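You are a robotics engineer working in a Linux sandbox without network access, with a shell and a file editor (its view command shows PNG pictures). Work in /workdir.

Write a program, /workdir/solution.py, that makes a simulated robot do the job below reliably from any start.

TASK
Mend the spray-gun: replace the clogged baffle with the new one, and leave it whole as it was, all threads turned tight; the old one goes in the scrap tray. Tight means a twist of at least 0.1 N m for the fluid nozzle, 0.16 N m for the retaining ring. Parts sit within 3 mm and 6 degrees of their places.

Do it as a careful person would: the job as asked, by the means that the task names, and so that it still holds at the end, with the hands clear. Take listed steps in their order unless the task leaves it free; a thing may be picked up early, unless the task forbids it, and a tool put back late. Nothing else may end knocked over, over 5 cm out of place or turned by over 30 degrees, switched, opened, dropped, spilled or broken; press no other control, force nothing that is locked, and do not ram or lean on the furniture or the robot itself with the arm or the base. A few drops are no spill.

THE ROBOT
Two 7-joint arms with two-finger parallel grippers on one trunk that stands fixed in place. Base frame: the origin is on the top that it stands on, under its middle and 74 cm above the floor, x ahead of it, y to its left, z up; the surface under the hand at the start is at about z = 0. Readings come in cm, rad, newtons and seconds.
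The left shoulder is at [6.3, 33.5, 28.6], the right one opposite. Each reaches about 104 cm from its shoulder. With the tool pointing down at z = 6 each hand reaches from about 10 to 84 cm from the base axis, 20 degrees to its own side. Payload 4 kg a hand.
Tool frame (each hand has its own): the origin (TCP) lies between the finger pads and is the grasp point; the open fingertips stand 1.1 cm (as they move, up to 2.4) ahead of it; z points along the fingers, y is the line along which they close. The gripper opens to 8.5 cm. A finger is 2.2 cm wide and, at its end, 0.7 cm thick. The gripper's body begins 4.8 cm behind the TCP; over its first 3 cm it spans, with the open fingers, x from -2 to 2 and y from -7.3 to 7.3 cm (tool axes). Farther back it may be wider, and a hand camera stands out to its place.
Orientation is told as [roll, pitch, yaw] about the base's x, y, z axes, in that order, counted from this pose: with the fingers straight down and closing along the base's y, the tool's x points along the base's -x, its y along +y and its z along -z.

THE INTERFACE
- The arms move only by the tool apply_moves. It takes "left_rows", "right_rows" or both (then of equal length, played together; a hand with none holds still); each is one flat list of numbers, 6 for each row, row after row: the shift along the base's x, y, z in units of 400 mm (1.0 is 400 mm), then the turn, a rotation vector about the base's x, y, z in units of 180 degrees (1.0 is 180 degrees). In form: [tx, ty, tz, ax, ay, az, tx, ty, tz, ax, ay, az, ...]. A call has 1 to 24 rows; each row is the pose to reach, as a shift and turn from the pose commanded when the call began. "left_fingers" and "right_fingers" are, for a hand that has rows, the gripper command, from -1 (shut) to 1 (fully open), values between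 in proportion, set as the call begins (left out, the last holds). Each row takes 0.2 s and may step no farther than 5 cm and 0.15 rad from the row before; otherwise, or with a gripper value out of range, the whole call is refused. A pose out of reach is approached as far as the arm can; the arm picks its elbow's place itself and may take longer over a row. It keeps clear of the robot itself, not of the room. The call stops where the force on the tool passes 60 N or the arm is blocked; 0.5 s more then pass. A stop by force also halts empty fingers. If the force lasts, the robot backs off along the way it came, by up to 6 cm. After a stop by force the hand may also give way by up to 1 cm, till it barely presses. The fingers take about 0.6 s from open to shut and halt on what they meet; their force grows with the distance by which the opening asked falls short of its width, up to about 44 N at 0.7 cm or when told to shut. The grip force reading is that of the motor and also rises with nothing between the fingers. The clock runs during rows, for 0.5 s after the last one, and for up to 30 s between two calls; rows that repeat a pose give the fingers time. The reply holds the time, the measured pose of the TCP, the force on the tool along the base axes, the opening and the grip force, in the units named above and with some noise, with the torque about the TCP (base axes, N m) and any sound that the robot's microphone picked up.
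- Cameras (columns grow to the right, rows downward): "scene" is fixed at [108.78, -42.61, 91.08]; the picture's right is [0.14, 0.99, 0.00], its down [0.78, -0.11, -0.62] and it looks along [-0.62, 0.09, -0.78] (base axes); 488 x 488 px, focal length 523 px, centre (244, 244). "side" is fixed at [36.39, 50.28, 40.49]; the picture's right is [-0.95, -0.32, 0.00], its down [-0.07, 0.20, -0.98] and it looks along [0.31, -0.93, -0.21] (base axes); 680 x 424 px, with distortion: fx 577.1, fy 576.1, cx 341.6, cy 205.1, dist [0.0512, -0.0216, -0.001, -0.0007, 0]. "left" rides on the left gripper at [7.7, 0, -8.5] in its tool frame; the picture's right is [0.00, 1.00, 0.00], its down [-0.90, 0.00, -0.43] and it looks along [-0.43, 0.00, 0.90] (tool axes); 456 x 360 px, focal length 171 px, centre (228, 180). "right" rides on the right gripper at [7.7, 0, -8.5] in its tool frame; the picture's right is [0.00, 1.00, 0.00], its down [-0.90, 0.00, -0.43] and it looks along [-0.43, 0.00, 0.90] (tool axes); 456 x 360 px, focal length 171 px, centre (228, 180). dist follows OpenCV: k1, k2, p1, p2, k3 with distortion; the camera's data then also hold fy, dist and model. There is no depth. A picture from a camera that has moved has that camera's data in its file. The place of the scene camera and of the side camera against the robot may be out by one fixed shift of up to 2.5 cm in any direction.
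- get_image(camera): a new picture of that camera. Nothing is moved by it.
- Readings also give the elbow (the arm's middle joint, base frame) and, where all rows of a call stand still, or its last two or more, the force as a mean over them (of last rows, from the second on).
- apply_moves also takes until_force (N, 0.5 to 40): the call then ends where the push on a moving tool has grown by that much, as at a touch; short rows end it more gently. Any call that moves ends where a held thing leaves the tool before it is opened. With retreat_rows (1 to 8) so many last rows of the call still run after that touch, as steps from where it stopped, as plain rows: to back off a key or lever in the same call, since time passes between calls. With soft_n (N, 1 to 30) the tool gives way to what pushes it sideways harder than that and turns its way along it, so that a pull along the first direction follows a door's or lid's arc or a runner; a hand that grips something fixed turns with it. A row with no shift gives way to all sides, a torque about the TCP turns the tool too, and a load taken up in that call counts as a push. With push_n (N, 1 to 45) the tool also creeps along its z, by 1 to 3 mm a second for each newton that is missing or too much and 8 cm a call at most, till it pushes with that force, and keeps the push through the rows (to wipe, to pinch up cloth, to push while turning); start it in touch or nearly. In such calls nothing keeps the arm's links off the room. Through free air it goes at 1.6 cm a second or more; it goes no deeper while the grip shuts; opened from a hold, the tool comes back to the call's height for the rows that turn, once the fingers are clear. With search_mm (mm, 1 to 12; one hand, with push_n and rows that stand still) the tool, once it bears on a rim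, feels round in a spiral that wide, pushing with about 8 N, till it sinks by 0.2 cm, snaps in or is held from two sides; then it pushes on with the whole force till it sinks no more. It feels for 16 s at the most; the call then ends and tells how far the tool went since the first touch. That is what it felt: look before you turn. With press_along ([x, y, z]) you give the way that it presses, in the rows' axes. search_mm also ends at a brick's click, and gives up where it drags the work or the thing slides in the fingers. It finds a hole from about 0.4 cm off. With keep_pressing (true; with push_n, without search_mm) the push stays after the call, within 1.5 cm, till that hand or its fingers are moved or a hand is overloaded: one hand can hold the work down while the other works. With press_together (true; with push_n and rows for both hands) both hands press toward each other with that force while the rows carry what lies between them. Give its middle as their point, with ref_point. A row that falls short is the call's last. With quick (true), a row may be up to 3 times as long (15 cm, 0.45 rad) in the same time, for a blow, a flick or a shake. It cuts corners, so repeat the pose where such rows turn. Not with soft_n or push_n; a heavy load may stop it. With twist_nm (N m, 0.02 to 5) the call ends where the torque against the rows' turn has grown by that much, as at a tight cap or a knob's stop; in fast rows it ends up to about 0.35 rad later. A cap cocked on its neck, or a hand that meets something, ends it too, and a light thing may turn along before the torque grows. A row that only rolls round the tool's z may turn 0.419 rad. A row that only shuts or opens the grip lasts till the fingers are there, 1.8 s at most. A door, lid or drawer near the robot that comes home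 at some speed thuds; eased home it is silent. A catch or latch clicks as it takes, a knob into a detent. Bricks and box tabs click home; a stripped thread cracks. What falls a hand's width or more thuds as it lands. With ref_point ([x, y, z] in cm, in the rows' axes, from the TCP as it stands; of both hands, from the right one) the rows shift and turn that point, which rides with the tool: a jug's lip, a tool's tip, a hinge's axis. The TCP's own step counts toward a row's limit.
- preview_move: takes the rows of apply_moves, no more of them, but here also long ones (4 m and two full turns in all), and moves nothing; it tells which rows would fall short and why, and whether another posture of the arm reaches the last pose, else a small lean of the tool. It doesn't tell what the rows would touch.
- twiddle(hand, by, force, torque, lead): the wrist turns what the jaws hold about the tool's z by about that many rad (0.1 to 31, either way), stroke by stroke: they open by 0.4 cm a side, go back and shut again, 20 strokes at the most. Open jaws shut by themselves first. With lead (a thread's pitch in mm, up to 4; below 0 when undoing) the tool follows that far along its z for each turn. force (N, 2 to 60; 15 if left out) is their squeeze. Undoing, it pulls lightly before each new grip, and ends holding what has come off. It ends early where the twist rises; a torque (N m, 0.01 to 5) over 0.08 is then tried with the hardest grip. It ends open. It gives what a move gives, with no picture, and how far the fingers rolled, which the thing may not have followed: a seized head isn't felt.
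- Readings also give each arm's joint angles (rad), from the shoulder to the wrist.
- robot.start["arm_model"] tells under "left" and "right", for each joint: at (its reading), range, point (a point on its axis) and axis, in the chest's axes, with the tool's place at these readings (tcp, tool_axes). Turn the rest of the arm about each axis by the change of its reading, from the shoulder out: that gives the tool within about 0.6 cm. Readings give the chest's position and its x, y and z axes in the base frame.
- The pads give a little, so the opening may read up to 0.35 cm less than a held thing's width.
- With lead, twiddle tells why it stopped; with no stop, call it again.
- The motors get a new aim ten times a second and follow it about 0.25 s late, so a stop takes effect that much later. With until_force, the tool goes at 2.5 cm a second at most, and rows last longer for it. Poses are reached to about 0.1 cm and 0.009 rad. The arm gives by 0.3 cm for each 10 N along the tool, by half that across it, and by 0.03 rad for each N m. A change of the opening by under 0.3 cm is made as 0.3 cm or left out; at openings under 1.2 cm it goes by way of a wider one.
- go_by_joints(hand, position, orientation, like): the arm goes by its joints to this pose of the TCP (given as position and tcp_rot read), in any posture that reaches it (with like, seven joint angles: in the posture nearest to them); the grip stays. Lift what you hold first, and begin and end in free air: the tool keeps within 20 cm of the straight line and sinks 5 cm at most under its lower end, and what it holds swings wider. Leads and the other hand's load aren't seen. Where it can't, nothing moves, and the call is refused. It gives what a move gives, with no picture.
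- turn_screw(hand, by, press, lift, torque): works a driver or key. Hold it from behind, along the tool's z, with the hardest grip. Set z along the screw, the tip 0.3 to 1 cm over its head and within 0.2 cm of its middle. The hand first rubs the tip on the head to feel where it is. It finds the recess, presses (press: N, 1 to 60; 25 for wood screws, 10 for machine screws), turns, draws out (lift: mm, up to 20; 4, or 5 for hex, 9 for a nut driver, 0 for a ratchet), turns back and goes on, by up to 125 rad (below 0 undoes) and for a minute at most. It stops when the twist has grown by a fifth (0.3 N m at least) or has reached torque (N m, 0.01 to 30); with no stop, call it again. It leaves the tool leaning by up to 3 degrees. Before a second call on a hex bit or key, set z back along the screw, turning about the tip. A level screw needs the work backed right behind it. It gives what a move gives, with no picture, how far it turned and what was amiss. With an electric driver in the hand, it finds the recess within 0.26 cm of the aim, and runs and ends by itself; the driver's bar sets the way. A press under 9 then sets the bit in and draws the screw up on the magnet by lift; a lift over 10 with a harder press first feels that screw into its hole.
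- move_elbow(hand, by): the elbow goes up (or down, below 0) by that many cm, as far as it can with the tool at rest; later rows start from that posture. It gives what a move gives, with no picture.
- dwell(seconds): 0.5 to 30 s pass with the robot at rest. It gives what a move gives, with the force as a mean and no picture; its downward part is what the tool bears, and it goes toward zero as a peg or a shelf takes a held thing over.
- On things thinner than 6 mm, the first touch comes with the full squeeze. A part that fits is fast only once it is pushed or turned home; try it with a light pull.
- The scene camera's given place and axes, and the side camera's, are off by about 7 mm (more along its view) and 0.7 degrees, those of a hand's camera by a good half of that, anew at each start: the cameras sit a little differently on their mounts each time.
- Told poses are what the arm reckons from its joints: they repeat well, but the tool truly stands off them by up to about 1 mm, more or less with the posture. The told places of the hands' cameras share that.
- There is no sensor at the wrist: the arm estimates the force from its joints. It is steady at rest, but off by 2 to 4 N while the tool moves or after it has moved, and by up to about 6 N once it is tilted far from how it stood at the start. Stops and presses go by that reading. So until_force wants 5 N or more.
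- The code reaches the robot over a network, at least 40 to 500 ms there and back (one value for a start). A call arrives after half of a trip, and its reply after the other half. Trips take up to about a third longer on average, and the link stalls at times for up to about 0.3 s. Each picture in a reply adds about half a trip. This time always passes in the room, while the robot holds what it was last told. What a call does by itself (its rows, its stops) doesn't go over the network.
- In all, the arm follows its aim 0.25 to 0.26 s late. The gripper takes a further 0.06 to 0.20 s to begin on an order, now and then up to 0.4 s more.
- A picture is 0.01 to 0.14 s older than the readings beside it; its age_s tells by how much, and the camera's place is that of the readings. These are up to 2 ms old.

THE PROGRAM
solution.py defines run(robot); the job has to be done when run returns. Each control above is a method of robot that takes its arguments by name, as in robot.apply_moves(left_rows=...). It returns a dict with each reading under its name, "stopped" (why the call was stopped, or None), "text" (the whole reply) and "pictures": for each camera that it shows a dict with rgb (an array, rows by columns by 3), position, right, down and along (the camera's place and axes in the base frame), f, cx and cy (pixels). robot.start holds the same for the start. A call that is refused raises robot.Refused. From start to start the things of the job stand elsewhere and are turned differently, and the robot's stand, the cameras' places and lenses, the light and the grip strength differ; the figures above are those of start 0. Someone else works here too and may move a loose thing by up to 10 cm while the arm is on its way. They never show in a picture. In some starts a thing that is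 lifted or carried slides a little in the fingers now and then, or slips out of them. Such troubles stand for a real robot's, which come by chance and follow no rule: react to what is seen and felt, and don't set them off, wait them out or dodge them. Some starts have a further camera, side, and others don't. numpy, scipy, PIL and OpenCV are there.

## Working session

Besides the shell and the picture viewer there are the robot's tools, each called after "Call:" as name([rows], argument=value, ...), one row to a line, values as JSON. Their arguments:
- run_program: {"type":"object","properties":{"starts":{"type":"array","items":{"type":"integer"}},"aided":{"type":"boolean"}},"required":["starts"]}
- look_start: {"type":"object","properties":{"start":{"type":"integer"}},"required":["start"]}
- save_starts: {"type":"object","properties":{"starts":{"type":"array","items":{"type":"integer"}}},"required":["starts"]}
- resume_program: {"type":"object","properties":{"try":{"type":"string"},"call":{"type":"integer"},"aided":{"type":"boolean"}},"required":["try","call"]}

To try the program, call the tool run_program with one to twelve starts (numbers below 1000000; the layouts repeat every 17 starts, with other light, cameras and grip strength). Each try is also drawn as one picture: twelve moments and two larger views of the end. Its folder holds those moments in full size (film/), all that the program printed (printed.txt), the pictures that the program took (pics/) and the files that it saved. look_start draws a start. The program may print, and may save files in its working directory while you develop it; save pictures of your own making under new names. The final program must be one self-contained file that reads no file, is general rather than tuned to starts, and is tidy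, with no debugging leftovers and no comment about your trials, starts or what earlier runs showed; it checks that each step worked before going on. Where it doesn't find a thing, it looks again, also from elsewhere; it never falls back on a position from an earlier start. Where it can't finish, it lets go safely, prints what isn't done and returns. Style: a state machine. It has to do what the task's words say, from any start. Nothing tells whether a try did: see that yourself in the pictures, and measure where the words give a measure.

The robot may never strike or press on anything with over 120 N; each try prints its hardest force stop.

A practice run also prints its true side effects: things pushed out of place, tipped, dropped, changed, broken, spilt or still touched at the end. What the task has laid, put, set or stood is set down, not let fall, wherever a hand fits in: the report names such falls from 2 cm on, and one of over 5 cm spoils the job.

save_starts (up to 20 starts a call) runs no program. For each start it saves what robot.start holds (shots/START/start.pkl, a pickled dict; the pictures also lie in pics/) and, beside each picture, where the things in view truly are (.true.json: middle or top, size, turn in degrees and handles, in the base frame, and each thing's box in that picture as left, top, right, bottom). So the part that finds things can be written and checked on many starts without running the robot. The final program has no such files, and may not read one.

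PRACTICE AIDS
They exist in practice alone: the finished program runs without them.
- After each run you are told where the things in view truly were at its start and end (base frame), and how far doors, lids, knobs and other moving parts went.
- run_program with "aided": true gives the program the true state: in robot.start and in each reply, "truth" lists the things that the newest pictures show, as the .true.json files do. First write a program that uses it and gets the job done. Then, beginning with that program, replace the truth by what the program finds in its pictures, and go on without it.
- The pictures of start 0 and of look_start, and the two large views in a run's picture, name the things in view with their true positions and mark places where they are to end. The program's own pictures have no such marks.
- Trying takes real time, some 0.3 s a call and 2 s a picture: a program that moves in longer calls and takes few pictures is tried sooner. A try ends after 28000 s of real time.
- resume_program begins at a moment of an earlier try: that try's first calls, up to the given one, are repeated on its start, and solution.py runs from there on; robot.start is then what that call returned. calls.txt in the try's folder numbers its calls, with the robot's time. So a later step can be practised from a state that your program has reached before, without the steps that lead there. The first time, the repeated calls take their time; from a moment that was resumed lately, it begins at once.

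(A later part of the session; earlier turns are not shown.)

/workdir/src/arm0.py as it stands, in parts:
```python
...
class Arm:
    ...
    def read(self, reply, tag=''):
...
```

Call:
run_program(starts=[0,7,8,9,10,13], aided=true)

```text
start 0: the program ran to its end; ended at 478 s after 273 calls; force stops 0; side effects: none; picture: runs/008_start0/film.png
truly, at the start (base frame, cm): new baffle middle [66.9, -32.8, 1.7], turned -32.0 degrees; air cap middle [54.1, -37.1, 16.8], turned 135.0 degrees; retaining ring middle [54.1, -37.1, 14.7], turned 135.0 degrees; gun scrap top [70.3, -51.6, 1.6], turned 164.0 degrees
truly, at the end (base frame, cm): new baffle middle [54.3, -37.1, 14.7], turned -7.0 degrees; air cap middle [54.3, -37.1, 16.8], turned 125.0 degrees; fluid nozzle middle [54.3, -37.1, 15.4], turned 164.0 degrees; retaining ring middle [54.3, -37.1, 14.8], turned 159.0 degrees; clogged baffle middle [70.4, -51.7, 2.1], turned 135.0 degrees; gun scrap top [70.4, -51.6, 1.6], turned 164.0 degrees; clamped spray gun middle [51.3, -34.2, 7.7], turned 135.0 degrees; spray gun work board middle [55.6, -33.6, 1.3], turned 135.0 degrees; scrap tray middle [70.4, -51.6, 2.5], turned 164.0 degrees; leaflet middle [41.7, -63.9, 13.3], turned 135.0 degrees
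fluid nozzle tight after 15 -0.09 164.0
retaining ring tight after 15 0.06 159.0
real 732.6367330551147

start 7: the program ran to its end; ended at 293 s after 180 calls; force stops 0; side effects: none; picture: runs/008_start7/film.png
truly, at the start (base frame, cm): new baffle middle [72.8, -37.6, 1.7], turned 1.0 degrees; air cap middle [54.1, -37.1, 16.8], turned 135.0 degrees; retaining ring middle [54.1, -37.1, 14.7], turned 135.0 degrees; gun scrap top [66.1, -48.9, 1.6], turned -142.0 degrees; leaflet middle [41.0, -63.2, 13.3], turned 140.0 degrees; clamped spray gun middle [51.2, -34.2, 7.7], turned 135.0 degrees
truly, at the end (base frame, cm): new baffle middle [54.1, -37.0, 14.7], turned -1.0 degrees; air cap middle [48.3, -17.2, 2.9], turned 137.0 degrees; fluid nozzle middle [54.1, -37.0, 15.8], turned -97.0 degrees; retaining ring middle [56.7, -22.8, 2.5], turned 157.0 degrees; clogged baffle middle [66.1, -48.7, 2.1], turned 135.0 degrees; gun scrap top [66.1, -48.9, 1.6], turned -142.0 degrees; clamped spray gun middle [51.2, -34.1, 7.7], turned 135.0 degrees; spray gun work board middle [55.5, -33.5, 1.3], turned 135.0 degrees; scrap tray middle [66.1, -48.9, 2.5], turned -142.0 degrees; leaflet middle [41.0, -63.2, 13.3], turned 140.0 degrees
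LOST fluid nozzle 177
real 414.30247950553894

start 8: the program ran to its end; ended at 394 s after 264 calls; force stops 0; side effects: none; picture: runs/008_start8/film.png
truly, at the start (base frame, cm): new baffle middle [61.5, -31.4, 1.7], turned 113.0 degrees; air cap middle [54.1, -37.1, 16.8], turned 135.0 degrees; retaining ring middle [54.1, -37.1, 14.7], turned 135.0 degrees; gun scrap top [74.4, -50.3, 1.6], turned -115.0 degrees; leaflet middle [38.5, -65.9, 13.3], turned 143.0 degrees
truly, at the end (base frame, cm): new baffle middle [54.1, -37.1, 14.7], turned 119.0 degrees; air cap middle [54.2, -37.1, 16.8], turned 135.0 degrees; fluid nozzle middle [54.1, -37.1, 15.4], turned 163.0 degrees; retaining ring middle [54.1, -37.1, 14.7], turned -165.0 degrees; clogged baffle middle [74.5, -50.3, 2.1], turned 135.0 degrees; gun scrap top [74.4, -50.3, 1.6], turned -115.0 degrees; clamped spray gun middle [51.2, -34.2, 7.7], turned 135.0 degrees; spray gun work board middle [55.5, -33.6, 1.3], turned 135.0 degrees; scrap tray middle [74.4, -50.3, 2.5], turned -115.0 degrees; leaflet middle [38.5, -65.9, 13.3], turned 143.0 degrees
fluid nozzle tight after 15 -0.16 163.0
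retaining ring tight after 6 -0.19 -165.0
real 631.2870666980743

start 9: the program ran to its end; ended at 416 s after 270 calls; force stops 0; side effects: none; picture: runs/008_start9/film.png
truly, at the start (base frame, cm): new baffle middle [59.5, -50.4, 1.7], turned 98.0 degrees; air cap middle [54.1, -37.1, 16.8], turned 135.0 degrees; retaining ring middle [54.1, -37.1, 14.7], turned 135.0 degrees; gun scrap top [67.9, -57.3, 1.6], turned 135.0 degrees; leaflet middle [38.0, -61.0, 13.3], turned 141.0 degrees; clamped spray gun middle [51.2, -34.2, 7.7], turned 135.0 degrees
truly, at the end (base frame, cm): new baffle middle [54.1, -37.1, 14.7], turned -158.0 degrees; air cap middle [54.1, -37.1, 16.8], turned 142.0 degrees; fluid nozzle middle [54.1, -37.1, 15.4], turned 163.0 degrees; retaining ring middle [54.1, -37.1, 14.7], turned -165.0 degrees; clogged baffle middle [67.9, -57.3, 2.1], turned 135.0 degrees; gun scrap top [67.9, -57.3, 1.6], turned 135.0 degrees; clamped spray gun middle [51.2, -34.2, 7.7], turned 135.0 degrees; spray gun work board middle [55.5, -33.6, 1.3], turned 135.0 degrees; leaflet middle [38.0, -61.0, 13.3], turned 141.0 degrees; scrap tray middle [67.9, -57.3, 2.5], turned 135.0 degrees
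fluid nozzle tight after 15 0.05 163.0
retaining ring tight after 5 0.12 -165.0
real 634.7249929904938

start 10: the program ran to its end; ended at 374 s after 263 calls; force stops 0; side effects: none; picture: runs/008_start10/film.png
truly, at the start (base frame, cm): new baffle middle [58.8, -39.2, 1.7], turned 67.0 degrees; air cap middle [50.6, -33.6, 16.8], turned 135.0 degrees; retaining ring middle [50.6, -33.6, 14.7], turned 135.0 degrees; gun scrap top [71.6, -45.2, 1.6], turned -104.0 degrees; leaflet middle [38.0, -62.9, 13.3], turned 151.0 degrees; clamped spray gun middle [47.7, -30.7, 7.7], turned 135.0 degrees; spray gun work board middle [52.0, -30.0, 1.3], turned 135.0 degrees
truly, at the end (base frame, cm): new baffle middle [50.6, -33.6, 14.7], turned 145.0 degrees; air cap middle [50.6, -33.6, 16.8], turned 135.0 degrees; fluid nozzle middle [50.6, -33.6, 15.4], turned 164.0 degrees; retaining ring middle [50.6, -33.6, 14.7], turned -103.0 degrees; clogged baffle middle [71.7, -45.2, 2.1], turned 135.0 degrees; gun scrap top [71.7, -45.2, 1.6], turned -104.0 degrees; clamped spray gun middle [47.7, -30.7, 7.7], turned 135.0 degrees; spray gun work board middle [52.0, -30.0, 1.3], turned 135.0 degrees; scrap tray middle [71.7, -45.2, 2.5], turned -104.0 degrees; leaflet middle [38.0, -62.9, 13.3], turned 151.0 degrees
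fluid nozzle tight after 15 0.12 164.0
retaining ring tight after 5 0.01 -103.0
real 582.9792404174805

start 13: the program ran to its end; ended at 412 s after 272 calls; force stops 0; side effects: none; picture: runs/008_start13/film.png
truly, at the start (base frame, cm): new baffle middle [56.1, -48.0, 1.7], turned -136.0 degrees; air cap middle [54.1, -37.1, 16.8], turned 135.0 degrees; retaining ring middle [54.1, -37.1, 14.7], turned 135.0 degrees; gun scrap top [72.7, -48.1, 1.6], turned 151.0 degrees; leaflet middle [37.5, -57.7, 13.3], turned 141.0 degrees; clamped spray gun middle [51.2, -34.2, 7.7], turned 135.0 degrees; spray gun work board middle [55.5, -33.6, 1.3], turned 135.0 degrees
truly, at the end (base frame, cm): new baffle middle [54.1, -37.2, 14.7], turned -33.0 degrees; air cap middle [54.1, -37.1, 16.8], turned 135.0 degrees; fluid nozzle middle [54.1, -37.1, 15.4], turned 165.0 degrees; retaining ring middle [54.1, -37.1, 14.7], turned -165.0 degrees; clogged baffle middle [72.8, -48.1, 2.1], turned 137.0 degrees; gun scrap top [72.7, -48.1, 1.6], turned 151.0 degrees; clamped spray gun middle [51.2, -34.2, 7.7], turned 135.0 degrees; spray gun work board middle [55.5, -33.6, 1.3], turned 135.0 degrees; leaflet middle [37.5, -57.7, 13.3], turned 141.0 degrees; scrap tray middle [72.7, -48.1, 2.5], turned 151.0 degrees
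fluid nozzle tight after 15 -0.08 165.0
retaining ring tight after 14 -0.15 -165.0
real 654.8988065719604
```

```bash
cd /workdir; for d in runs/008_*; do echo $d; grep -B1 'MOVED' $d/log.txt | cut -c1-170 | head -20; done
```

```text
runs/008_start0
154 [fingers 0] t=260.5 p=[39.79, -27.6, 5.81] yaw=224.8 F=[-0.7, -0.6, 1.0] Mz=0.22 gap=1.68 gf=43.9 q7=-0.271
      MOVED fluid nozzle [39.8, -27.6, 3.3] 135.0 -> [39.8, -27.6, 3.3] 135.0 tilt 3
--
240 [roll -300] t=411.8 p=[54.16, -37.21, 17.66] yaw=20.2 F=[-0.6, -0.9, -0.6] Mz=0.07 gap=4.33 gf=43.5 q7=-1.801
      MOVED air cap [54.3, -37.2, 16.9] 130.0 -> [54.3, -37.1, 16.8] 125.0 tilt 0
--
241 [fingers 5.6] t=413.1 p=[54.18, -37.22, 17.67] yaw=20.1 F=[-0.6, -0.7, -0.5] Mz=0.06 gap=5.64 gf=0.0 q7=-1.801
      MOVED retaining ring [54.3, -37.1, 16.9] -104.0 -> [54.2, -37.1, 15.1] -103.0 tilt 0
runs/008_start10
154 [fingers 0] t=207.6 p=[36.19, -24.09, 5.79] yaw=225.2 F=[-1.1, -2.2, 1.0] Mz=0.06 gap=1.68 gf=39.7 q7=-0.538
      MOVED fluid nozzle [36.2, -24.1, 3.3] 135.0 -> [36.2, -24.1, 3.3] 135.0 tilt 2
runs/008_start13
115 [fingers 0] t=183.0 p=[54.14, -37.12, 16.79] yaw=224.9 F=[-0.5, 0.4, -0.7] Mz=-0.16 gap=3.2 gf=36.7 q7=0.288
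      MOVED clogged baffle [54.1, -37.1, 14.7] 135.0 -> [54.2, -37.1, 14.7] 137.0 tilt 1
runs/008_start7
34 [roll 240] t=76.7 p=[54.23, -37.26, 16.57] yaw=320.0 F=[1.2, -1.2, 2.0] Mz=0.01 gap=4.33 gf=42.4 q7=1.738
      MOVED air cap [54.1, -37.1, 16.8] 135.0 -> [54.2, -37.0, 16.8] 137.0 tilt 0
--
38 [fingers 5.6] t=80.7 p=[54.18, -37.09, 16.36] yaw=319.9 F=[2.6, 0.2, 2.0] Mz=0.07 gap=5.64 gf=0.1 q7=1.737
      MOVED retaining ring [54.2, -36.9, 15.4] -165.0 -> [54.1, -37.0, 15.1] -169.0 tilt 0
--
141 [fingers 0] t=239.0 p=[72.79, -37.58, 3.71] yaw=224.8 F=[3.6, 1.3, 1.7] Mz=0.07 gap=3.08 gf=42.8 q7=0.508
      MOVED new baffle [72.8, -37.6, 1.7] 1.0 -> [72.8, -37.4, 1.7] 1.0 tilt 0
--
161 [fingers 0] t=261.0 p=[39.59, -27.47, 5.77] yaw=225.0 F=[3.7, -0.9, 0.8] Mz=0.05 gap=1.68 gf=43.6 q7=-0.265
      MOVED fluid nozzle [39.5, -27.4, 3.3] 136.0 -> [39.5, -27.4, 3.3] 136.0 tilt 4
--
172 [roll -240] t=276.0 p=[54.08, -37.15, 19.64] yaw=44.9 F=[2.3, 0.9, 0.2] Mz=0.1 gap=1.64 gf=42.7 q7=-1.506
      MOVED new baffle [54.1, -37.0, 14.7] 1.0 -> [54.0, -36.9, 14.7] -1.0 tilt 0
--
173 [fingers 3.0] t=277.2 p=[54.05, -37.1, 19.61] yaw=45.0 F=[2.3, 0.6, 1.1] Mz=0.09 gap=3.04 gf=0.0 q7=-1.504
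      MOVED fluid nozzle [54.1, -36.9, 17.0] -45.0 -> [54.1, -37.0, 15.8] -44.0 tilt 0
runs/008_start8
runs/008_start9
132 [move] t=208.2 p=[59.46, -50.36, 3.7] yaw=120.0 F=[0.6, -1.7, -0.6] Mz=0.0 gap=4.75 gf=0.0 q7=-1.105
      MOVED new baffle [59.5, -50.4, 1.7] 98.0 -> [64.9, -43.8, 1.7] 98.0 tilt 0
```

```bash
cd /workdir; cat > dev/lg.py <<'E'
import sys,re
L=open(f'runs/{sys.argv[1]}/log.txt').read().split('\n');a,b=int(sys.argv[2]),int(sys.argv[3]);n=0;out=''
for l in L:
    m=re.match(r'(\d+) ',l)
    if m: n=int(m[1])
    if a<=n<=b and not re.match(r'\d+ pic',l):
        l=re.sub(r'stopped in row (\d+) \(right hand\): the (force on the tool changed|torque grew).*',r'STOP\1 \2',l)
        l=re.sub(r' +',' ',l).replace(', ',',').replace('fluid ','').replace('retaining ','').replace(' on the tool changed','')
        l=re.sub(r' t=\S+| gf=\S+| q7=\S+','',l)
        out+=('' if l.startswith(' H') else '\n')+l
print(out)
E
python3 dev/lg.py 008_start8 160 198; python3 dev/lg.py 008_start8 234 262
```

```text
161 [move] p=[54.15,-37.05,20.24] yaw=285.0 F=[-1.5,1.1,-0.9] Mz=0.0 gap=1.64 H nozzle [-0.06 -0.02 -2.44] tilt 1 yaw -90 -165.0 z [15.7,19.9]
163 [down] p=[54.16,-37.16,18.21] yaw=285.0 F=[-2.4,-0.7,0.2] Mz=0.05 gap=1.64 STOP11 force H nozzle [-0.08 -0.05 -2.41] tilt 0 yaw -90 -165.0 z [13.7,17.9]
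165 [roll -240] p=[54.14,-37.06,18.12] yaw=45.2 F=[-3.0,1.0,0.1] Mz=-0.08 gap=1.64 H nozzle [-0.06 -0. -2.42] tilt 0 yaw -90 -45.0 z [13.6,17.8]
166 [fingers 3.0] p=[54.17,-37.13,18.15] yaw=45.0 F=[-1.9,-0.7,-0.4] Mz=-0.12 gap=3.04
167 [roll 300] p=[54.13,-37.11,18.14] yaw=345.2 F=[-2.1,1.0,1.2] Mz=-0.05 gap=3.04
168 [fingers 0] p=[54.12,-37.12,18.13] yaw=345.2 F=[-1.2,-2.3,0.8] Mz=-0.04 gap=1.64
169 [roll -300] p=[54.08,-37.12,18.01] yaw=44.9 F=[-1.4,-0.9,0.2] Mz=-0.12 gap=1.64 H nozzle [ 0.02 -0. -2.41] tilt 0 yaw -30 15.0 z [13.5,17.7]
170 [fingers 3.0] p=[54.12,-37.09,18.04] yaw=45.0 F=[-0.9,0.8,0.6] Mz=-0.1 gap=3.04
171 [roll 300] p=[54.14,-37.19,18.1] yaw=345.1 F=[-1.7,-0.7,1.2] Mz=-0.09 gap=3.04
172 [fingers 0] p=[54.13,-37.11,18.02] yaw=345.0 F=[-1.6,0.7,0.2] Mz=-0.12 gap=1.64
173 [roll -300] p=[54.08,-37.11,17.91] yaw=44.9 F=[-2.6,-0.5,0.2] Mz=-0.02 gap=1.64 H nozzle [ 0.02 -0.01 -2.31] tilt 0 yaw 30 75.0 z [13.5,17.7]
174 [fingers 3.0] p=[54.16,-37.09,17.98] yaw=44.9 F=[-1.6,1.3,1.8] Mz=-0.03 gap=3.04
175 [roll 300] p=[54.15,-37.11,17.96] yaw=345.3 F=[-1.6,-0.8,1.3] Mz=-0.15 gap=3.04
176 [fingers 0] p=[54.19,-37.12,17.96] yaw=345.2 F=[-1.4,0.5,1.2] Mz=-0.19 gap=1.64
177 [roll -300] p=[54.13,-37.07,17.84] yaw=45.2 F=[-2.7,1.1,0.6] Mz=-0.06 gap=1.64 H nozzle [-0.05 0. -2.34] tilt 0 yaw 90 135.0 z [13.4,17.6]
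178 [fingers 3.0] p=[54.16,-37.11,17.9] yaw=45.2 F=[-1.6,-0.5,1.0] Mz=-0.06 gap=3.04
179 [roll 300] p=[54.13,-37.07,17.9] yaw=345.1 F=[-0.2,0.7,0.4] Mz=-0.11 gap=3.04
180 [fingers 0] p=[54.1,-37.14,17.88] yaw=345.1 F=[-1.6,0.0,1.1] Mz=-0.11 gap=1.64
181 [roll -270] p=[54.09,-37.12,17.77] yaw=75.3 F=[-1.9,0.7,1.6] Mz=-0.11 gap=1.64 H nozzle [ 0.02 0. -2.37] tilt 0 yaw 150 -135.0 z [13.3,17.5]
182 [roll -20] p=[54.07,-37.11,17.77] yaw=55.4 F=[-1.5,1.1,0.9] Mz=-0.11 gap=1.64 H nozzle [ 0.02 -0.01 -2.37] tilt 0 yaw 150 -155.0 z [13.3,17.5]
183 [roll -3] p=[54.07,-37.11,17.77] yaw=52.2 F=[-0.8,-1.1,-0.6] Mz=0.0 gap=1.64 H nozzle [ 0.02 -0.01 -2.37] tilt 0 yaw 150 -158.0 z [13.3,17.5]
184 [roll -3] p=[54.07,-37.11,17.76] yaw=49.5 F=[0.1,-1.4,-2.7] Mz=0.05 gap=1.64 H nozzle [ 0.02 -0.01 -2.36] tilt 0 yaw 150 -160.0 z [13.3,17.5]
185 [roll -3] p=[54.07,-37.11,17.76] yaw=46.2 F=[-2.5,-0.4,-1.9] Mz=-0.06 gap=1.64 H nozzle [ 0.02 -0.01 -2.36] tilt 0 yaw 150 -164.0 z [13.3,17.5]
186 [roll -3] p=[54.07,-37.11,17.76] yaw=43.3 F=[-1.0,0.7,-1.6] Mz=-0.11 gap=1.64 H nozzle [ 0.02 -0.01 -2.36] tilt 0 yaw 150 -167.0 z [13.3,17.5]
187 [roll -3] p=[54.07,-37.1,17.76] yaw=40.3 F=[-2.3,-0.9,-3.1] Mz=0.0 gap=1.64 H nozzle [ 0.02 -0.01 -2.36] tilt 0 yaw 150 -170.0 z [13.3,17.5]
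188 [roll -3] p=[54.06,-37.1,17.76] yaw=37.4 F=[-1.1,1.1,-0.8] Mz=-0.02 gap=1.64 H nozzle [ 0.03 -0.02 -2.36] tilt 0 yaw 151 -172.0 z [13.3,17.5]
189 [roll -3] p=[54.06,-37.1,17.76] yaw=34.6 F=[-1.0,0.9,-1.5] Mz=0.01 gap=1.64 H nozzle [ 0.03 -0.02 -2.36] tilt 0 yaw 150 -175.0 z [13.3,17.5]
190 [roll -3] p=[54.07,-37.1,17.76] yaw=31.7 F=[-1.7,0.5,-2.2] Mz=0.11 gap=1.67 H nozzle [ 0.03 -0.01 -2.36] tilt 0 yaw 150 -178.0 z [13.3,17.5]
191 [roll -3] p=[54.07,-37.09,17.76] yaw=28.7 F=[-1.0,-1.3,-1.6] Mz=0.09 gap=1.67 H nozzle [ 0.02 -0.02 -2.36] tilt 0 yaw 150 179.0 z [13.3,17.5]
192 [roll -3] p=[54.07,-37.09,17.77] yaw=26.0 F=[-1.3,-0.5,-2.2] Mz=0.17 gap=1.67 H nozzle [ 0.03 -0.02 -2.37] tilt 0 yaw 151 177.0 z [13.3,17.5]
193 [roll -3] p=[54.07,-37.09,17.77] yaw=22.8 F=[-1.1,-0.1,-1.8] Mz=0.21 gap=1.67 H nozzle [ 0.03 -0.02 -2.37] tilt 0 yaw 151 174.0 z [13.3,17.5]
194 [roll -3] p=[54.07,-37.09,17.77] yaw=20.2 F=[-1.4,-0.3,-2.3] Mz=0.29 gap=1.67 H nozzle [ 0.03 -0.02 -2.37] tilt 0 yaw 152 172.0 z [13.3,17.5]
195 [roll -3] p=[54.07,-37.09,17.77] yaw=17.0 F=[-0.9,0.0,-2.3] Mz=0.44 gap=1.67 H nozzle [ 0.04 -0.02 -2.37] tilt 0 yaw 152 169.0 z [13.3,17.5]
196 [roll -3] p=[54.07,-37.09,17.78] yaw=14.3 F=[-2.5,-0.1,-2.8] Mz=0.44 gap=1.73 H nozzle [ 0.04 -0.02 -2.38] tilt 0 yaw 153 167.0 z [13.3,17.5]
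197 [roll -3] p=[54.07,-37.09,17.78] yaw=11.3 F=[-2.7,-0.1,-3.4] Mz=0.49 gap=1.73 H nozzle [ 0.03 -0.02 -2.38] tilt 0 yaw 154 165.0 z [13.3,17.5]
198 [roll -3] p=[54.07,-37.09,17.78] yaw=8.3 F=[-1.5,-1.0,-0.2] Mz=0.65 gap=1.73 H nozzle [ 0.03 -0.01 -2.38] tilt 0 yaw 155 163.0 z [13.3,17.5]

234 [move] p=[54.18,-37.09,24.0] yaw=320.0 F=[-2.0,0.1,1.2] Mz=-0.22 gap=4.32 H ring [-0.05 -0.06 -1.3 ] tilt 0 yaw -124 -164.0 z [21.4,24.0]
236 [move] p=[54.16,-37.09,21.54] yaw=319.8 F=[-1.4,0.1,1.2] Mz=-0.06 gap=4.32 H ring [-0.04 -0.04 -1.24] tilt 0 yaw -124 -164.0 z [19.0,21.6]
238 [down] p=[54.14,-37.11,16.38] yaw=319.9 F=[-2.6,0.9,2.2] Mz=-0.13 gap=4.32 STOP23 force H ring [-0.03 -0.02 -1.28] tilt 0 yaw -124 -164.0 z [13.8,16.4]
240 [roll -300] p=[54.15,-37.09,16.26] yaw=20.0 F=[-2.6,0.1,0.9] Mz=-0.04 gap=4.32 H ring [-0.05 0.01 -1.26] tilt 0 yaw -124 -104.0 z [13.7,16.3]
241 [fingers 5.6] p=[54.16,-37.09,16.26] yaw=20.0 F=[-2.3,0.3,1.7] Mz=0.0 gap=5.63
242 [roll 300] p=[54.2,-37.14,16.29] yaw=320.0 F=[-1.3,0.5,0.3] Mz=-0.17 gap=5.63
243 [fingers 0] p=[54.18,-37.13,16.31] yaw=320.0 F=[-2.1,0.8,0.7] Mz=-0.15 gap=4.39
244 [roll -300] p=[54.1,-37.08,16.18] yaw=19.6 F=[-3.3,0.1,1.5] Mz=-0.08 gap=4.39 H ring [-0.01 -0.02 -1.28] tilt 0 yaw -64 -44.0 z [13.6,16.2]
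245 [fingers 5.6] p=[54.11,-37.08,16.19] yaw=20.1 F=[-1.7,0.7,1.7] Mz=-0.04 gap=5.69
246 [roll 300] p=[54.12,-37.13,16.23] yaw=320.4 F=[-1.4,0.5,2.0] Mz=-0.28 gap=5.69
247 [fingers 0] p=[54.14,-37.11,16.2] yaw=319.9 F=[-0.4,1.0,1.0] Mz=-0.14 gap=4.39
248 [roll -300] p=[54.09,-37.09,16.07] yaw=19.8 F=[-3.2,-1.6,0.6] Mz=-0.05 gap=4.39 H ring [ 0. -0.01 -1.27] tilt 0 yaw -4 16.0 z [13.5,16.0]
249 [fingers 5.6] p=[54.21,-37.09,16.07] yaw=19.8 F=[-1.9,-0.2,1.4] Mz=-0.15 gap=5.69
250 [roll 240] p=[54.14,-37.11,16.11] yaw=260.2 F=[-2.3,0.3,1.0] Mz=-0.04 gap=5.69
251 [fingers 0] p=[54.15,-37.11,16.09] yaw=260.1 F=[-1.4,0.4,1.5] Mz=-0.05 gap=4.39
252 [roll -150] p=[54.12,-37.07,16.0] yaw=110.2 F=[-2.3,-0.4,0.7] Mz=-0.08 gap=4.39 H ring [-0.02 0.03 -1.3 ] tilt 0 yaw 117 -133.0 z [13.4,16.0]
253 [roll -20] p=[54.12,-37.07,15.99] yaw=90.9 F=[-1.6,-0.4,0.2] Mz=0.17 gap=4.39 H ring [-0.03 0.02 -1.29] tilt 0 yaw 116 -153.0 z [13.4,16.0]
254 [roll -3] p=[54.12,-37.07,15.99] yaw=87.7 F=[-2.4,-0.8,0.2] Mz=0.16 gap=4.39 H ring [-0.03 0.02 -1.29] tilt 0 yaw 116 -156.0 z [13.4,16.0]
255 [roll -3] p=[54.12,-37.07,15.99] yaw=84.6 F=[-1.6,-0.3,0.9] Mz=0.11 gap=4.39 H ring [-0.03 0.02 -1.29] tilt 0 yaw 116 -159.0 z [13.4,16.0]
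256 [roll -3] p=[54.12,-37.06,15.99] yaw=81.7 F=[-1.3,0.8,1.5] Mz=0.15 gap=4.39 H ring [-0.04 0.02 -1.29] tilt 0 yaw 116 -162.0 z [13.4,16.0]
257 [roll -3] p=[54.12,-37.06,16.0] yaw=78.8 F=[-1.5,-0.7,0.7] Mz=0.13 gap=4.39 H ring [-0.04 0.02 -1.3 ] tilt 0 yaw 117 -164.0 z [13.4,16.0]
258 [roll -3] p=[54.13,-37.12,16.01] yaw=75.4 F=[-4.0,0.9,2.7] Mz=0.03 gap=4.36 H ring [ 0.01 0.04 -1.31] tilt 0 yaw 120 -165.0 z [13.4,16.0]
259 [roll -3] p=[54.13,-37.1,16.02] yaw=73.2 F=[-5.1,0.9,0.9] Mz=0.43 gap=4.32 H ring [-0. 0.03 -1.32] tilt 0 yaw 122 -165.0 z [13.4,16.0]
260 [roll -3] p=[54.14,-37.07,16.03] yaw=70.7 F=[-1.6,0.0,0.9] Mz=0.77 gap=4.32 H ring [-0.04 0.03 -1.33] tilt 0 yaw 124 -165.0 z [13.4,16.0]
261 [fingers 5.6] p=[54.18,-37.1,16.01] yaw=69.2 F=[-1.7,0.7,0.1] Mz=-0.19 gap=5.63
```

```bash
cd /workdir; python3 dev/lg.py 008_start0 212 240 | cut -c1-190; python3 dev/lg.py 008_start7 33 42;  python3 dev/lg.py 008_start7 159 177; grep -h 'H air cap' runs/008_start9/log.txt | tr -s ' ' | cut -c11-
```

```text
213 [move] p=[48.6,-17.45,23.0] yaw=225.3 F=[0.2,-0.5,-1.7] Mz=-0.01 gap=2.67 H air cap [ 0.03 0.03 -1.4 ] tilt 0 yaw -90 135.0 z [19.9,23.2]
214 [move] p=[54.13,-37.16,22.97] yaw=225.3 F=[-0.4,0.7,-0.2] Mz=-0.07 gap=2.65 H air cap [ 0.05 0.01 -1.37] tilt 0 yaw -95 130.0 z [19.9,23.3]
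216 [move] p=[54.17,-37.22,21.05] yaw=225.2 F=[0.6,-0.1,-0.1] Mz=0.06 gap=2.65 H air cap [ 0.03 0.08 -1.35] tilt 0 yaw -95 130.0 z [18.0,21.3]
218 [down] p=[54.2,-37.11,18.22] yaw=225.2 F=[-0.6,-0.5,-0.2] Mz=0.26 gap=2.65 STOP14 force H air cap [ 0.06 0.06 -1.32] tilt 0 yaw -95 130.0 z [15.2,18.5]
220 [fingers 4.4] p=[54.2,-37.2,18.21] yaw=225.2 F=[-1.0,-1.2,-0.6] Mz=0.07 gap=4.48
222 [move] p=[54.17,-37.28,23.02] yaw=225.2 F=[-0.5,-0.2,-2.2] Mz=0.02 gap=4.48
223 [move] p=[57.19,-23.1,22.91] yaw=225.3 F=[-1.6,-0.6,-0.6] Mz=0.05 gap=6.08
225 [move] p=[57.17,-23.14,8.34] yaw=225.2 F=[-1.1,-0.9,0.5] Mz=0.04 gap=6.08
227 [move] p=[57.16,-23.12,3.76] yaw=225.1 F=[-1.8,0.9,1.6] Mz=0.02 gap=6.08
229 [fingers 0] p=[57.19,-23.1,3.83] yaw=225.2 F=[-1.8,1.1,1.2] Mz=0.05 gap=4.33
231 [move] p=[57.23,-23.2,6.31] yaw=225.2 F=[0.9,0.1,-0.9] Mz=-0.04 gap=4.33 H ring [-0.05 0.05 -1.31] tilt 0 yaw -124 101.0 z [3.7,6.3]
233 [move] p=[57.18,-23.21,24.04] yaw=225.2 F=[0.4,0.2,-2.3] Mz=-0.15 gap=4.33 H ring [-0.02 0.01 -1.34] tilt 0 yaw -124 101.0 z [21.4,24.0]
234 [move] p=[54.21,-37.14,23.98] yaw=320.0 F=[-0.7,1.0,-1.5] Mz=0.07 gap=4.33 H ring [ 0.18 0.07 -1.38] tilt 1 yaw -124 -164.0 z [21.3,23.9]
236 [move] p=[54.19,-37.17,21.63] yaw=319.9 F=[-0.8,-0.9,-1.0] Mz=-0.08 gap=4.33 H ring [ 0.18 0.11 -1.33] tilt 0 yaw -124 -164.0 z [19.0,21.6]
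238 [down] p=[54.15,-37.17,17.69] yaw=319.9 F=[-1.3,1.0,0.3] Mz=0.08 gap=4.33 STOP18 force H ring [ 0.2 -0.01 -1.39] tilt 0 yaw -124 -164.0 z [15.0,17.6]
240 [roll -300] p=[54.16,-37.21,17.66] yaw=20.2 F=[-0.6,-0.9,-0.6] Mz=0.07 gap=4.33
 MOVED air cap [54.3,-37.2,16.9] 130.0 -> [54.3,-37.1,16.8] 125.0 tilt 0 H ring [ 0.17 0.06 -0.76] tilt 0 yaw -124 -104.0 z [15.6,18.2]

33 [fingers 0] p=[54.26,-37.05,16.32] yaw=79.8 F=[4.1,0.7,1.0] Mz=-0.06 gap=4.33
34 [roll 240] p=[54.23,-37.26,16.57] yaw=320.0 F=[1.2,-1.2,2.0] Mz=0.01 gap=4.33
 MOVED air cap [54.1,-37.1,16.8] 135.0 -> [54.2,-37.0,16.8] 137.0 tilt 0 H ring [-0.19 0.18 -1.17] tilt 0 yaw -125 -165.0 z [14.2,16.7]
36 [pull] p=[54.2,-37.17,16.67] yaw=319.9 F=[2.0,-2.3,-0.7] Mz=0.03 gap=4.33 H ring [-0.25 0.15 -1.17] tilt 0 yaw -125 -165.0 z [14.2,16.8]
37 [back] p=[54.19,-37.18,16.56] yaw=320.0 F=[1.0,-2.5,4.1] Mz=0.06 gap=4.33 H ring [-0.17 0.23 -1.16] tilt 0 yaw -125 -165.0 z [14.1,16.7]
38 [fingers 5.6] p=[54.18,-37.09,16.36] yaw=319.9 F=[2.6,0.2,2.0] Mz=0.07 gap=5.64
 MOVED ring [54.2,-36.9,15.4] -165.0 -> [54.1,-37.0,15.1] -169.0 tilt 0
39 [roll -60] p=[54.14,-37.07,16.36] yaw=259.8 F=[2.1,0.8,-0.2] Mz=0.1 gap=5.64
40 [fingers 0] p=[54.15,-37.06,16.39] yaw=259.9 F=[1.4,1.4,0.1] Mz=0.04 gap=4.4
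41 [roll 60] p=[53.92,-37.13,16.42] yaw=319.9 F=[-2.7,-0.3,1.8] Mz=-0.01 gap=4.4 H ring [ 0.2 0.21 -1.22] tilt 0 yaw -69 -109.0 z [13.9,16.5]

159 [move] p=[39.51,-27.43,5.78] yaw=225.0 F=[2.3,0.6,0.9] Mz=0.11 gap=3.21
161 [fingers 0] p=[39.59,-27.47,5.77] yaw=225.0 F=[3.7,-0.9,0.8] Mz=0.05 gap=1.68
 MOVED nozzle [39.5,-27.4,3.3] 136.0 -> [39.5,-27.4,3.3] 136.0 tilt 4
163 [move] p=[39.63,-27.51,8.3] yaw=225.0 F=[2.3,0.2,-0.3] Mz=-0.06 gap=1.68 H nozzle [-0.05 -0.09 -2.5 ] tilt 3 yaw -89 136.0 z [3.7,8.0]
165 [move] p=[39.64,-27.52,21.98] yaw=225.0 F=[1.6,-0.3,-1.5] Mz=-0.01 gap=1.68 H nozzle [ 0.01 -0.03 -2.48] tilt 3 yaw -89 136.0 z [17.3,21.6]
166 [move] p=[54.08,-37.11,21.96] yaw=284.9 F=[0.7,2.2,1.3] Mz=0.02 gap=1.68 H nozzle [ 0.01 0.11 -2.46] tilt 4 yaw -90 -165.0 z [17.4,21.7]
168 [move] p=[54.05,-37.09,20.24] yaw=284.8 F=[2.3,2.0,1.4] Mz=0.04 gap=1.68 H nozzle [-0.06 0.16 -2.44] tilt 4 yaw -90 -165.0 z [15.7,20.0]
170 [down] p=[54.03,-37.12,19.67] yaw=284.7 F=[3.1,1.2,2.3] Mz=0.06 gap=1.68 STOP5 force H nozzle [ 0.02 0.16 -2.47] tilt 3 yaw -90 -165.0 z [15.1,19.4]
172 [roll -240] p=[54.08,-37.15,19.64] yaw=44.9 F=[2.3,0.9,0.2] Mz=0.1 gap=1.64
 MOVED new baffle [54.1,-37.0,14.7] 1.0 -> [54.0,-36.9,14.7] -1.0 tilt 0 H nozzle [ 0.2 0.16 -2.64] tilt 1 yaw -90 -45.0 z [14.8,19.1]
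173 [fingers 3.0] p=[54.05,-37.1,19.61] yaw=45.0 F=[2.3,0.6,1.1] Mz=0.09 gap=3.04
 MOVED nozzle [54.1,-36.9,17.0] -45.0 -> [54.1,-37.0,15.8] -44.0 tilt 0
174 [roll 300] p=[54.04,-37.11,19.62] yaw=344.9 F=[2.6,-0.1,1.5] Mz=0.07 gap=3.04
175 [fingers 0] p=[54.13,-37.05,20.25] yaw=344.9 F=[2.8,-0.5,1.1] Mz=0.05 gap=0.0 stopped in row 1 (right hand): the held thing left the tool; the commanded pose is now the measured one
176 [roll -300] p=[54.21,-36.97,20.39] yaw=44.5 F=[1.3,-0.4,3.5] Mz=0.06 gap=0.0 H nozzle [-0.11 0.07 -4.59] tilt 0 yaw -142 -97.0 z [13.7,17.9]
 [ 0.04 -0.05 -1.45] tilt 0 yaw -90 135.0 z [17.8, 21.1]
 [ 0.01 -0.07 -1.43] tilt 0 yaw -90 135.0 z [19.0, 22.3]
 [ 0.04 -0.02 -1.44] tilt 0 yaw -89 136.0 z [18.9, 22.2]
 [ 0.05 -0.07 -1.38] tilt 0 yaw -89 136.0 z [2.2, 5.5]
 [ 0.06 -0.03 -1.37] tilt 0 yaw -89 136.0 z [1.2, 4.5]
 [-0.01 -0.02 -1.44] tilt 0 yaw -89 136.0 z [3.8, 7.1]
 [ 0.03 0.03 -1.36] tilt 0 yaw -83 142.0 z [20.0, 23.3]
 [-0.05 -0.06 -1.41] tilt 0 yaw -83 142.0 z [19.8, 23.2]
 [ 0.02 0.01 -1.39] tilt 0 yaw -83 142.0 z [18.0, 21.3]
 [-0.03 -0.04 -1.45] tilt 0 yaw -83 142.0 z [15.2, 18.5]
```

```bash
cd /workdir; cat > dev/cam0.py <<'E'
import pickle,numpy as np,glob
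from scipy.spatial.transform import Rotation as Rot
np.set_printoptions(suppress=True,precision=3,linewidth=200)
for d in sorted(glob.glob('runs/008_*')):
    S=[s for s in pickle.load(open(d+'/shots.pkl','rb')) if s['cam']=='right']
    A=[];b=[];M=[]
    for s in S:
        p=s['pic'];T=Rot.from_euler('xyz',s['e']).as_matrix()@np.diag([-1,1,-1])
        A.append(np.c_[T,np.eye(3)]);b.append(p['position']-s['p']);M.append(T.T@np.c_[p['right'],p['down'],p['along']])
    A=np.vstack(A);b=np.concatenate(b);A=A[:,:5];x=np.linalg.lstsq(A,b,rcond=None)[0]
    r=(A@x-b).reshape(-1,3);m=Rot.from_matrix(np.array(M))
    print(d,x,'res',r.std(0),abs(r).max(0),'rot',(m*m.mean().inv()).as_rotvec().std(0)*1000,m.mean().as_matrix()[:,2].round(4),{k:v for k,v in p.items() if k in('f','cx','cy','dist')})
print(np.c_[r[:30],[s['p'] for s in S[:30]],[s['e'][2] for s in S[:30]]])
E
python3 dev/cam0.py; python3 - <<'E'
import pickle,cv2,numpy as np
ims=[]
for d,i in (('8',5),('8',6),('10',6),('13',5)):
    s=pickle.load(open(f'/workdir/runs/008_start{d}/shots.pkl','rb'))[i]
    ims.append(cv2.resize(s['pic']['rgb'][175:300,180:276,::-1],None,fx=4,fy=4,interpolation=cv2.INTER_CUBIC))
r2=[]
for d,t in (('8','at air cap'),('10','at fluid nozzle'),('0','hover fluid nozzle'),('13','at retaining ring')):
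    s=[s for s in pickle.load(open(f'/workdir/runs/008_start{d}/shots.pkl','rb')) if s['tag']==t][-1]
    r2.append(cv2.resize(s['pic']['rgb'][165:290,180:276,::-1],None,fx=4,fy=4,interpolation=cv2.INTER_CUBIC))
cv2.imwrite('/workdir/view/a.png',np.vstack([np.hstack(ims),np.hstack(r2)]))
E
```

```text
runs/008_start0 [ 7.682 -0.006 -8.368  0.091 -0.064] res [0.025 0.028 0.03 ] [0.071 0.084 0.124] rot [1.384 1.225 1.223] [-0.431  0.001  0.902] {'f': 170.9, 'cx': 228.0, 'cy': 180.0}
runs/008_start10 [ 7.687 -0.006 -8.36   0.118  0.019] res [0.019 0.021 0.019] [0.082 0.048 0.08 ] rot [0.78  0.807 0.675] [-0.43  -0.     0.903] {'f': 170.9, 'cx': 228.0, 'cy': 180.0}
runs/008_start13 [ 7.685 -0.002 -8.397 -0.058 -0.049] res [0.019 0.023 0.024] [0.054 0.069 0.073] rot [1.053 0.96  0.991] [-0.43   0.     0.903] {'f': 170.9, 'cx': 228.0, 'cy': 180.0}
runs/008_start7 [ 7.689 -0.009 -8.367 -0.063 -0.079] res [0.026 0.032 0.029] [0.061 0.082 0.098] rot [1.539 0.989 1.777] [-0.43  -0.001  0.903] {'f': 170.9, 'cx': 228.0, 'cy': 180.0}
runs/008_start8 [ 7.688 -0.002 -8.373 -0.015  0.095] res [0.018 0.021 0.02 ] [0.044 0.057 0.077] rot [0.981 0.828 0.955] [-0.431 -0.     0.902] {'f': 170.9, 'cx': 228.0, 'cy': 180.0}
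runs/008_start9 [ 7.678  0.001 -8.374 -0.037  0.089] res [0.023 0.026 0.025] [0.061 0.09  0.089] rot [1.511 1.29  0.903] [-0.431 -0.001  0.902] {'f': 170.9, 'cx': 228.0, 'cy': 180.0}
[[  0.033   0.03    0.002  54.11  -37.01   31.93    0.791]
 [ -0.     -0.      0.027  54.05  -37.14   21.54    0.787]
 [  0.005   0.028   0.008  54.11  -37.09   21.45    2.356]
 [ -0.009  -0.02   -0.006  54.11  -37.14   21.5    -2.358]
 [ -0.018  -0.036  -0.007  54.1   -37.1    21.47   -0.782]
 [  0.014   0.017  -0.005  54.12  -37.08   16.     -0.783]
 [ -0.039   0.      0.074  54.1   -37.11   16.11   -2.358]
 [  0.03    0.04   -0.011  54.15  -37.06   16.07    2.36 ]
 [  0.004   0.014  -0.021  54.17  -37.09   16.      0.785]
 [ -0.024  -0.028   0.034  54.1   -37.19   16.47   -0.693]
 [  0.009  -0.027   0.029  54.05  -37.19   22.07   -0.695]
 [ -0.026  -0.043  -0.046  56.9   -23.02   21.96   -2.36 ]
 [  0.051   0.09    0.044  56.93  -22.88    4.84   -2.358]
 [ -0.038  -0.001   0.014  56.89  -23.01    3.83   -2.36 ]
 [ -0.028  -0.011   0.004  56.9   -23.02    3.82   -2.36 ]
 [ -0.038   0.009  -0.006  54.04  -37.11   22.92   -2.358]
 [ -0.015  -0.001   0.008  54.1   -37.09   22.79   -2.36 ]
 [  0.034   0.027  -0.006  54.11  -37.08   18.25   -2.36 ]
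 [  0.022   0.009   0.004  54.11  -37.1    18.27   -2.36 ]
 [ -0.021  -0.028  -0.006  54.16  -37.11   20.85   -2.361]
 [ -0.006   0.007  -0.006  48.44  -17.29   21.94   -2.353]
 [  0.028   0.003  -0.036  48.48  -17.31    5.28   -2.353]
 [ -0.006  -0.003  -0.006  48.46  -17.28    4.27   -2.353]
 [  0.004  -0.003  -0.016  48.47  -17.28    4.26   -2.353]
 [ -0.005  -0.014   0.004  54.11  -37.24   21.97   -2.353]
 [ -0.034   0.038   0.044  54.06  -37.09   22.02    0.791]
 [  0.033  -0.016  -0.021  54.06  -37.16   17.84    0.785]
 [ -0.03   -0.022  -0.003  54.11  -37.21   18.26   -1.304]
 [ -0.012   0.     -0.013  54.09  -37.16   21.02   -1.305]
 [ -0.034   0.029  -0.002  39.51  -27.52   21.01   -2.356]]
```

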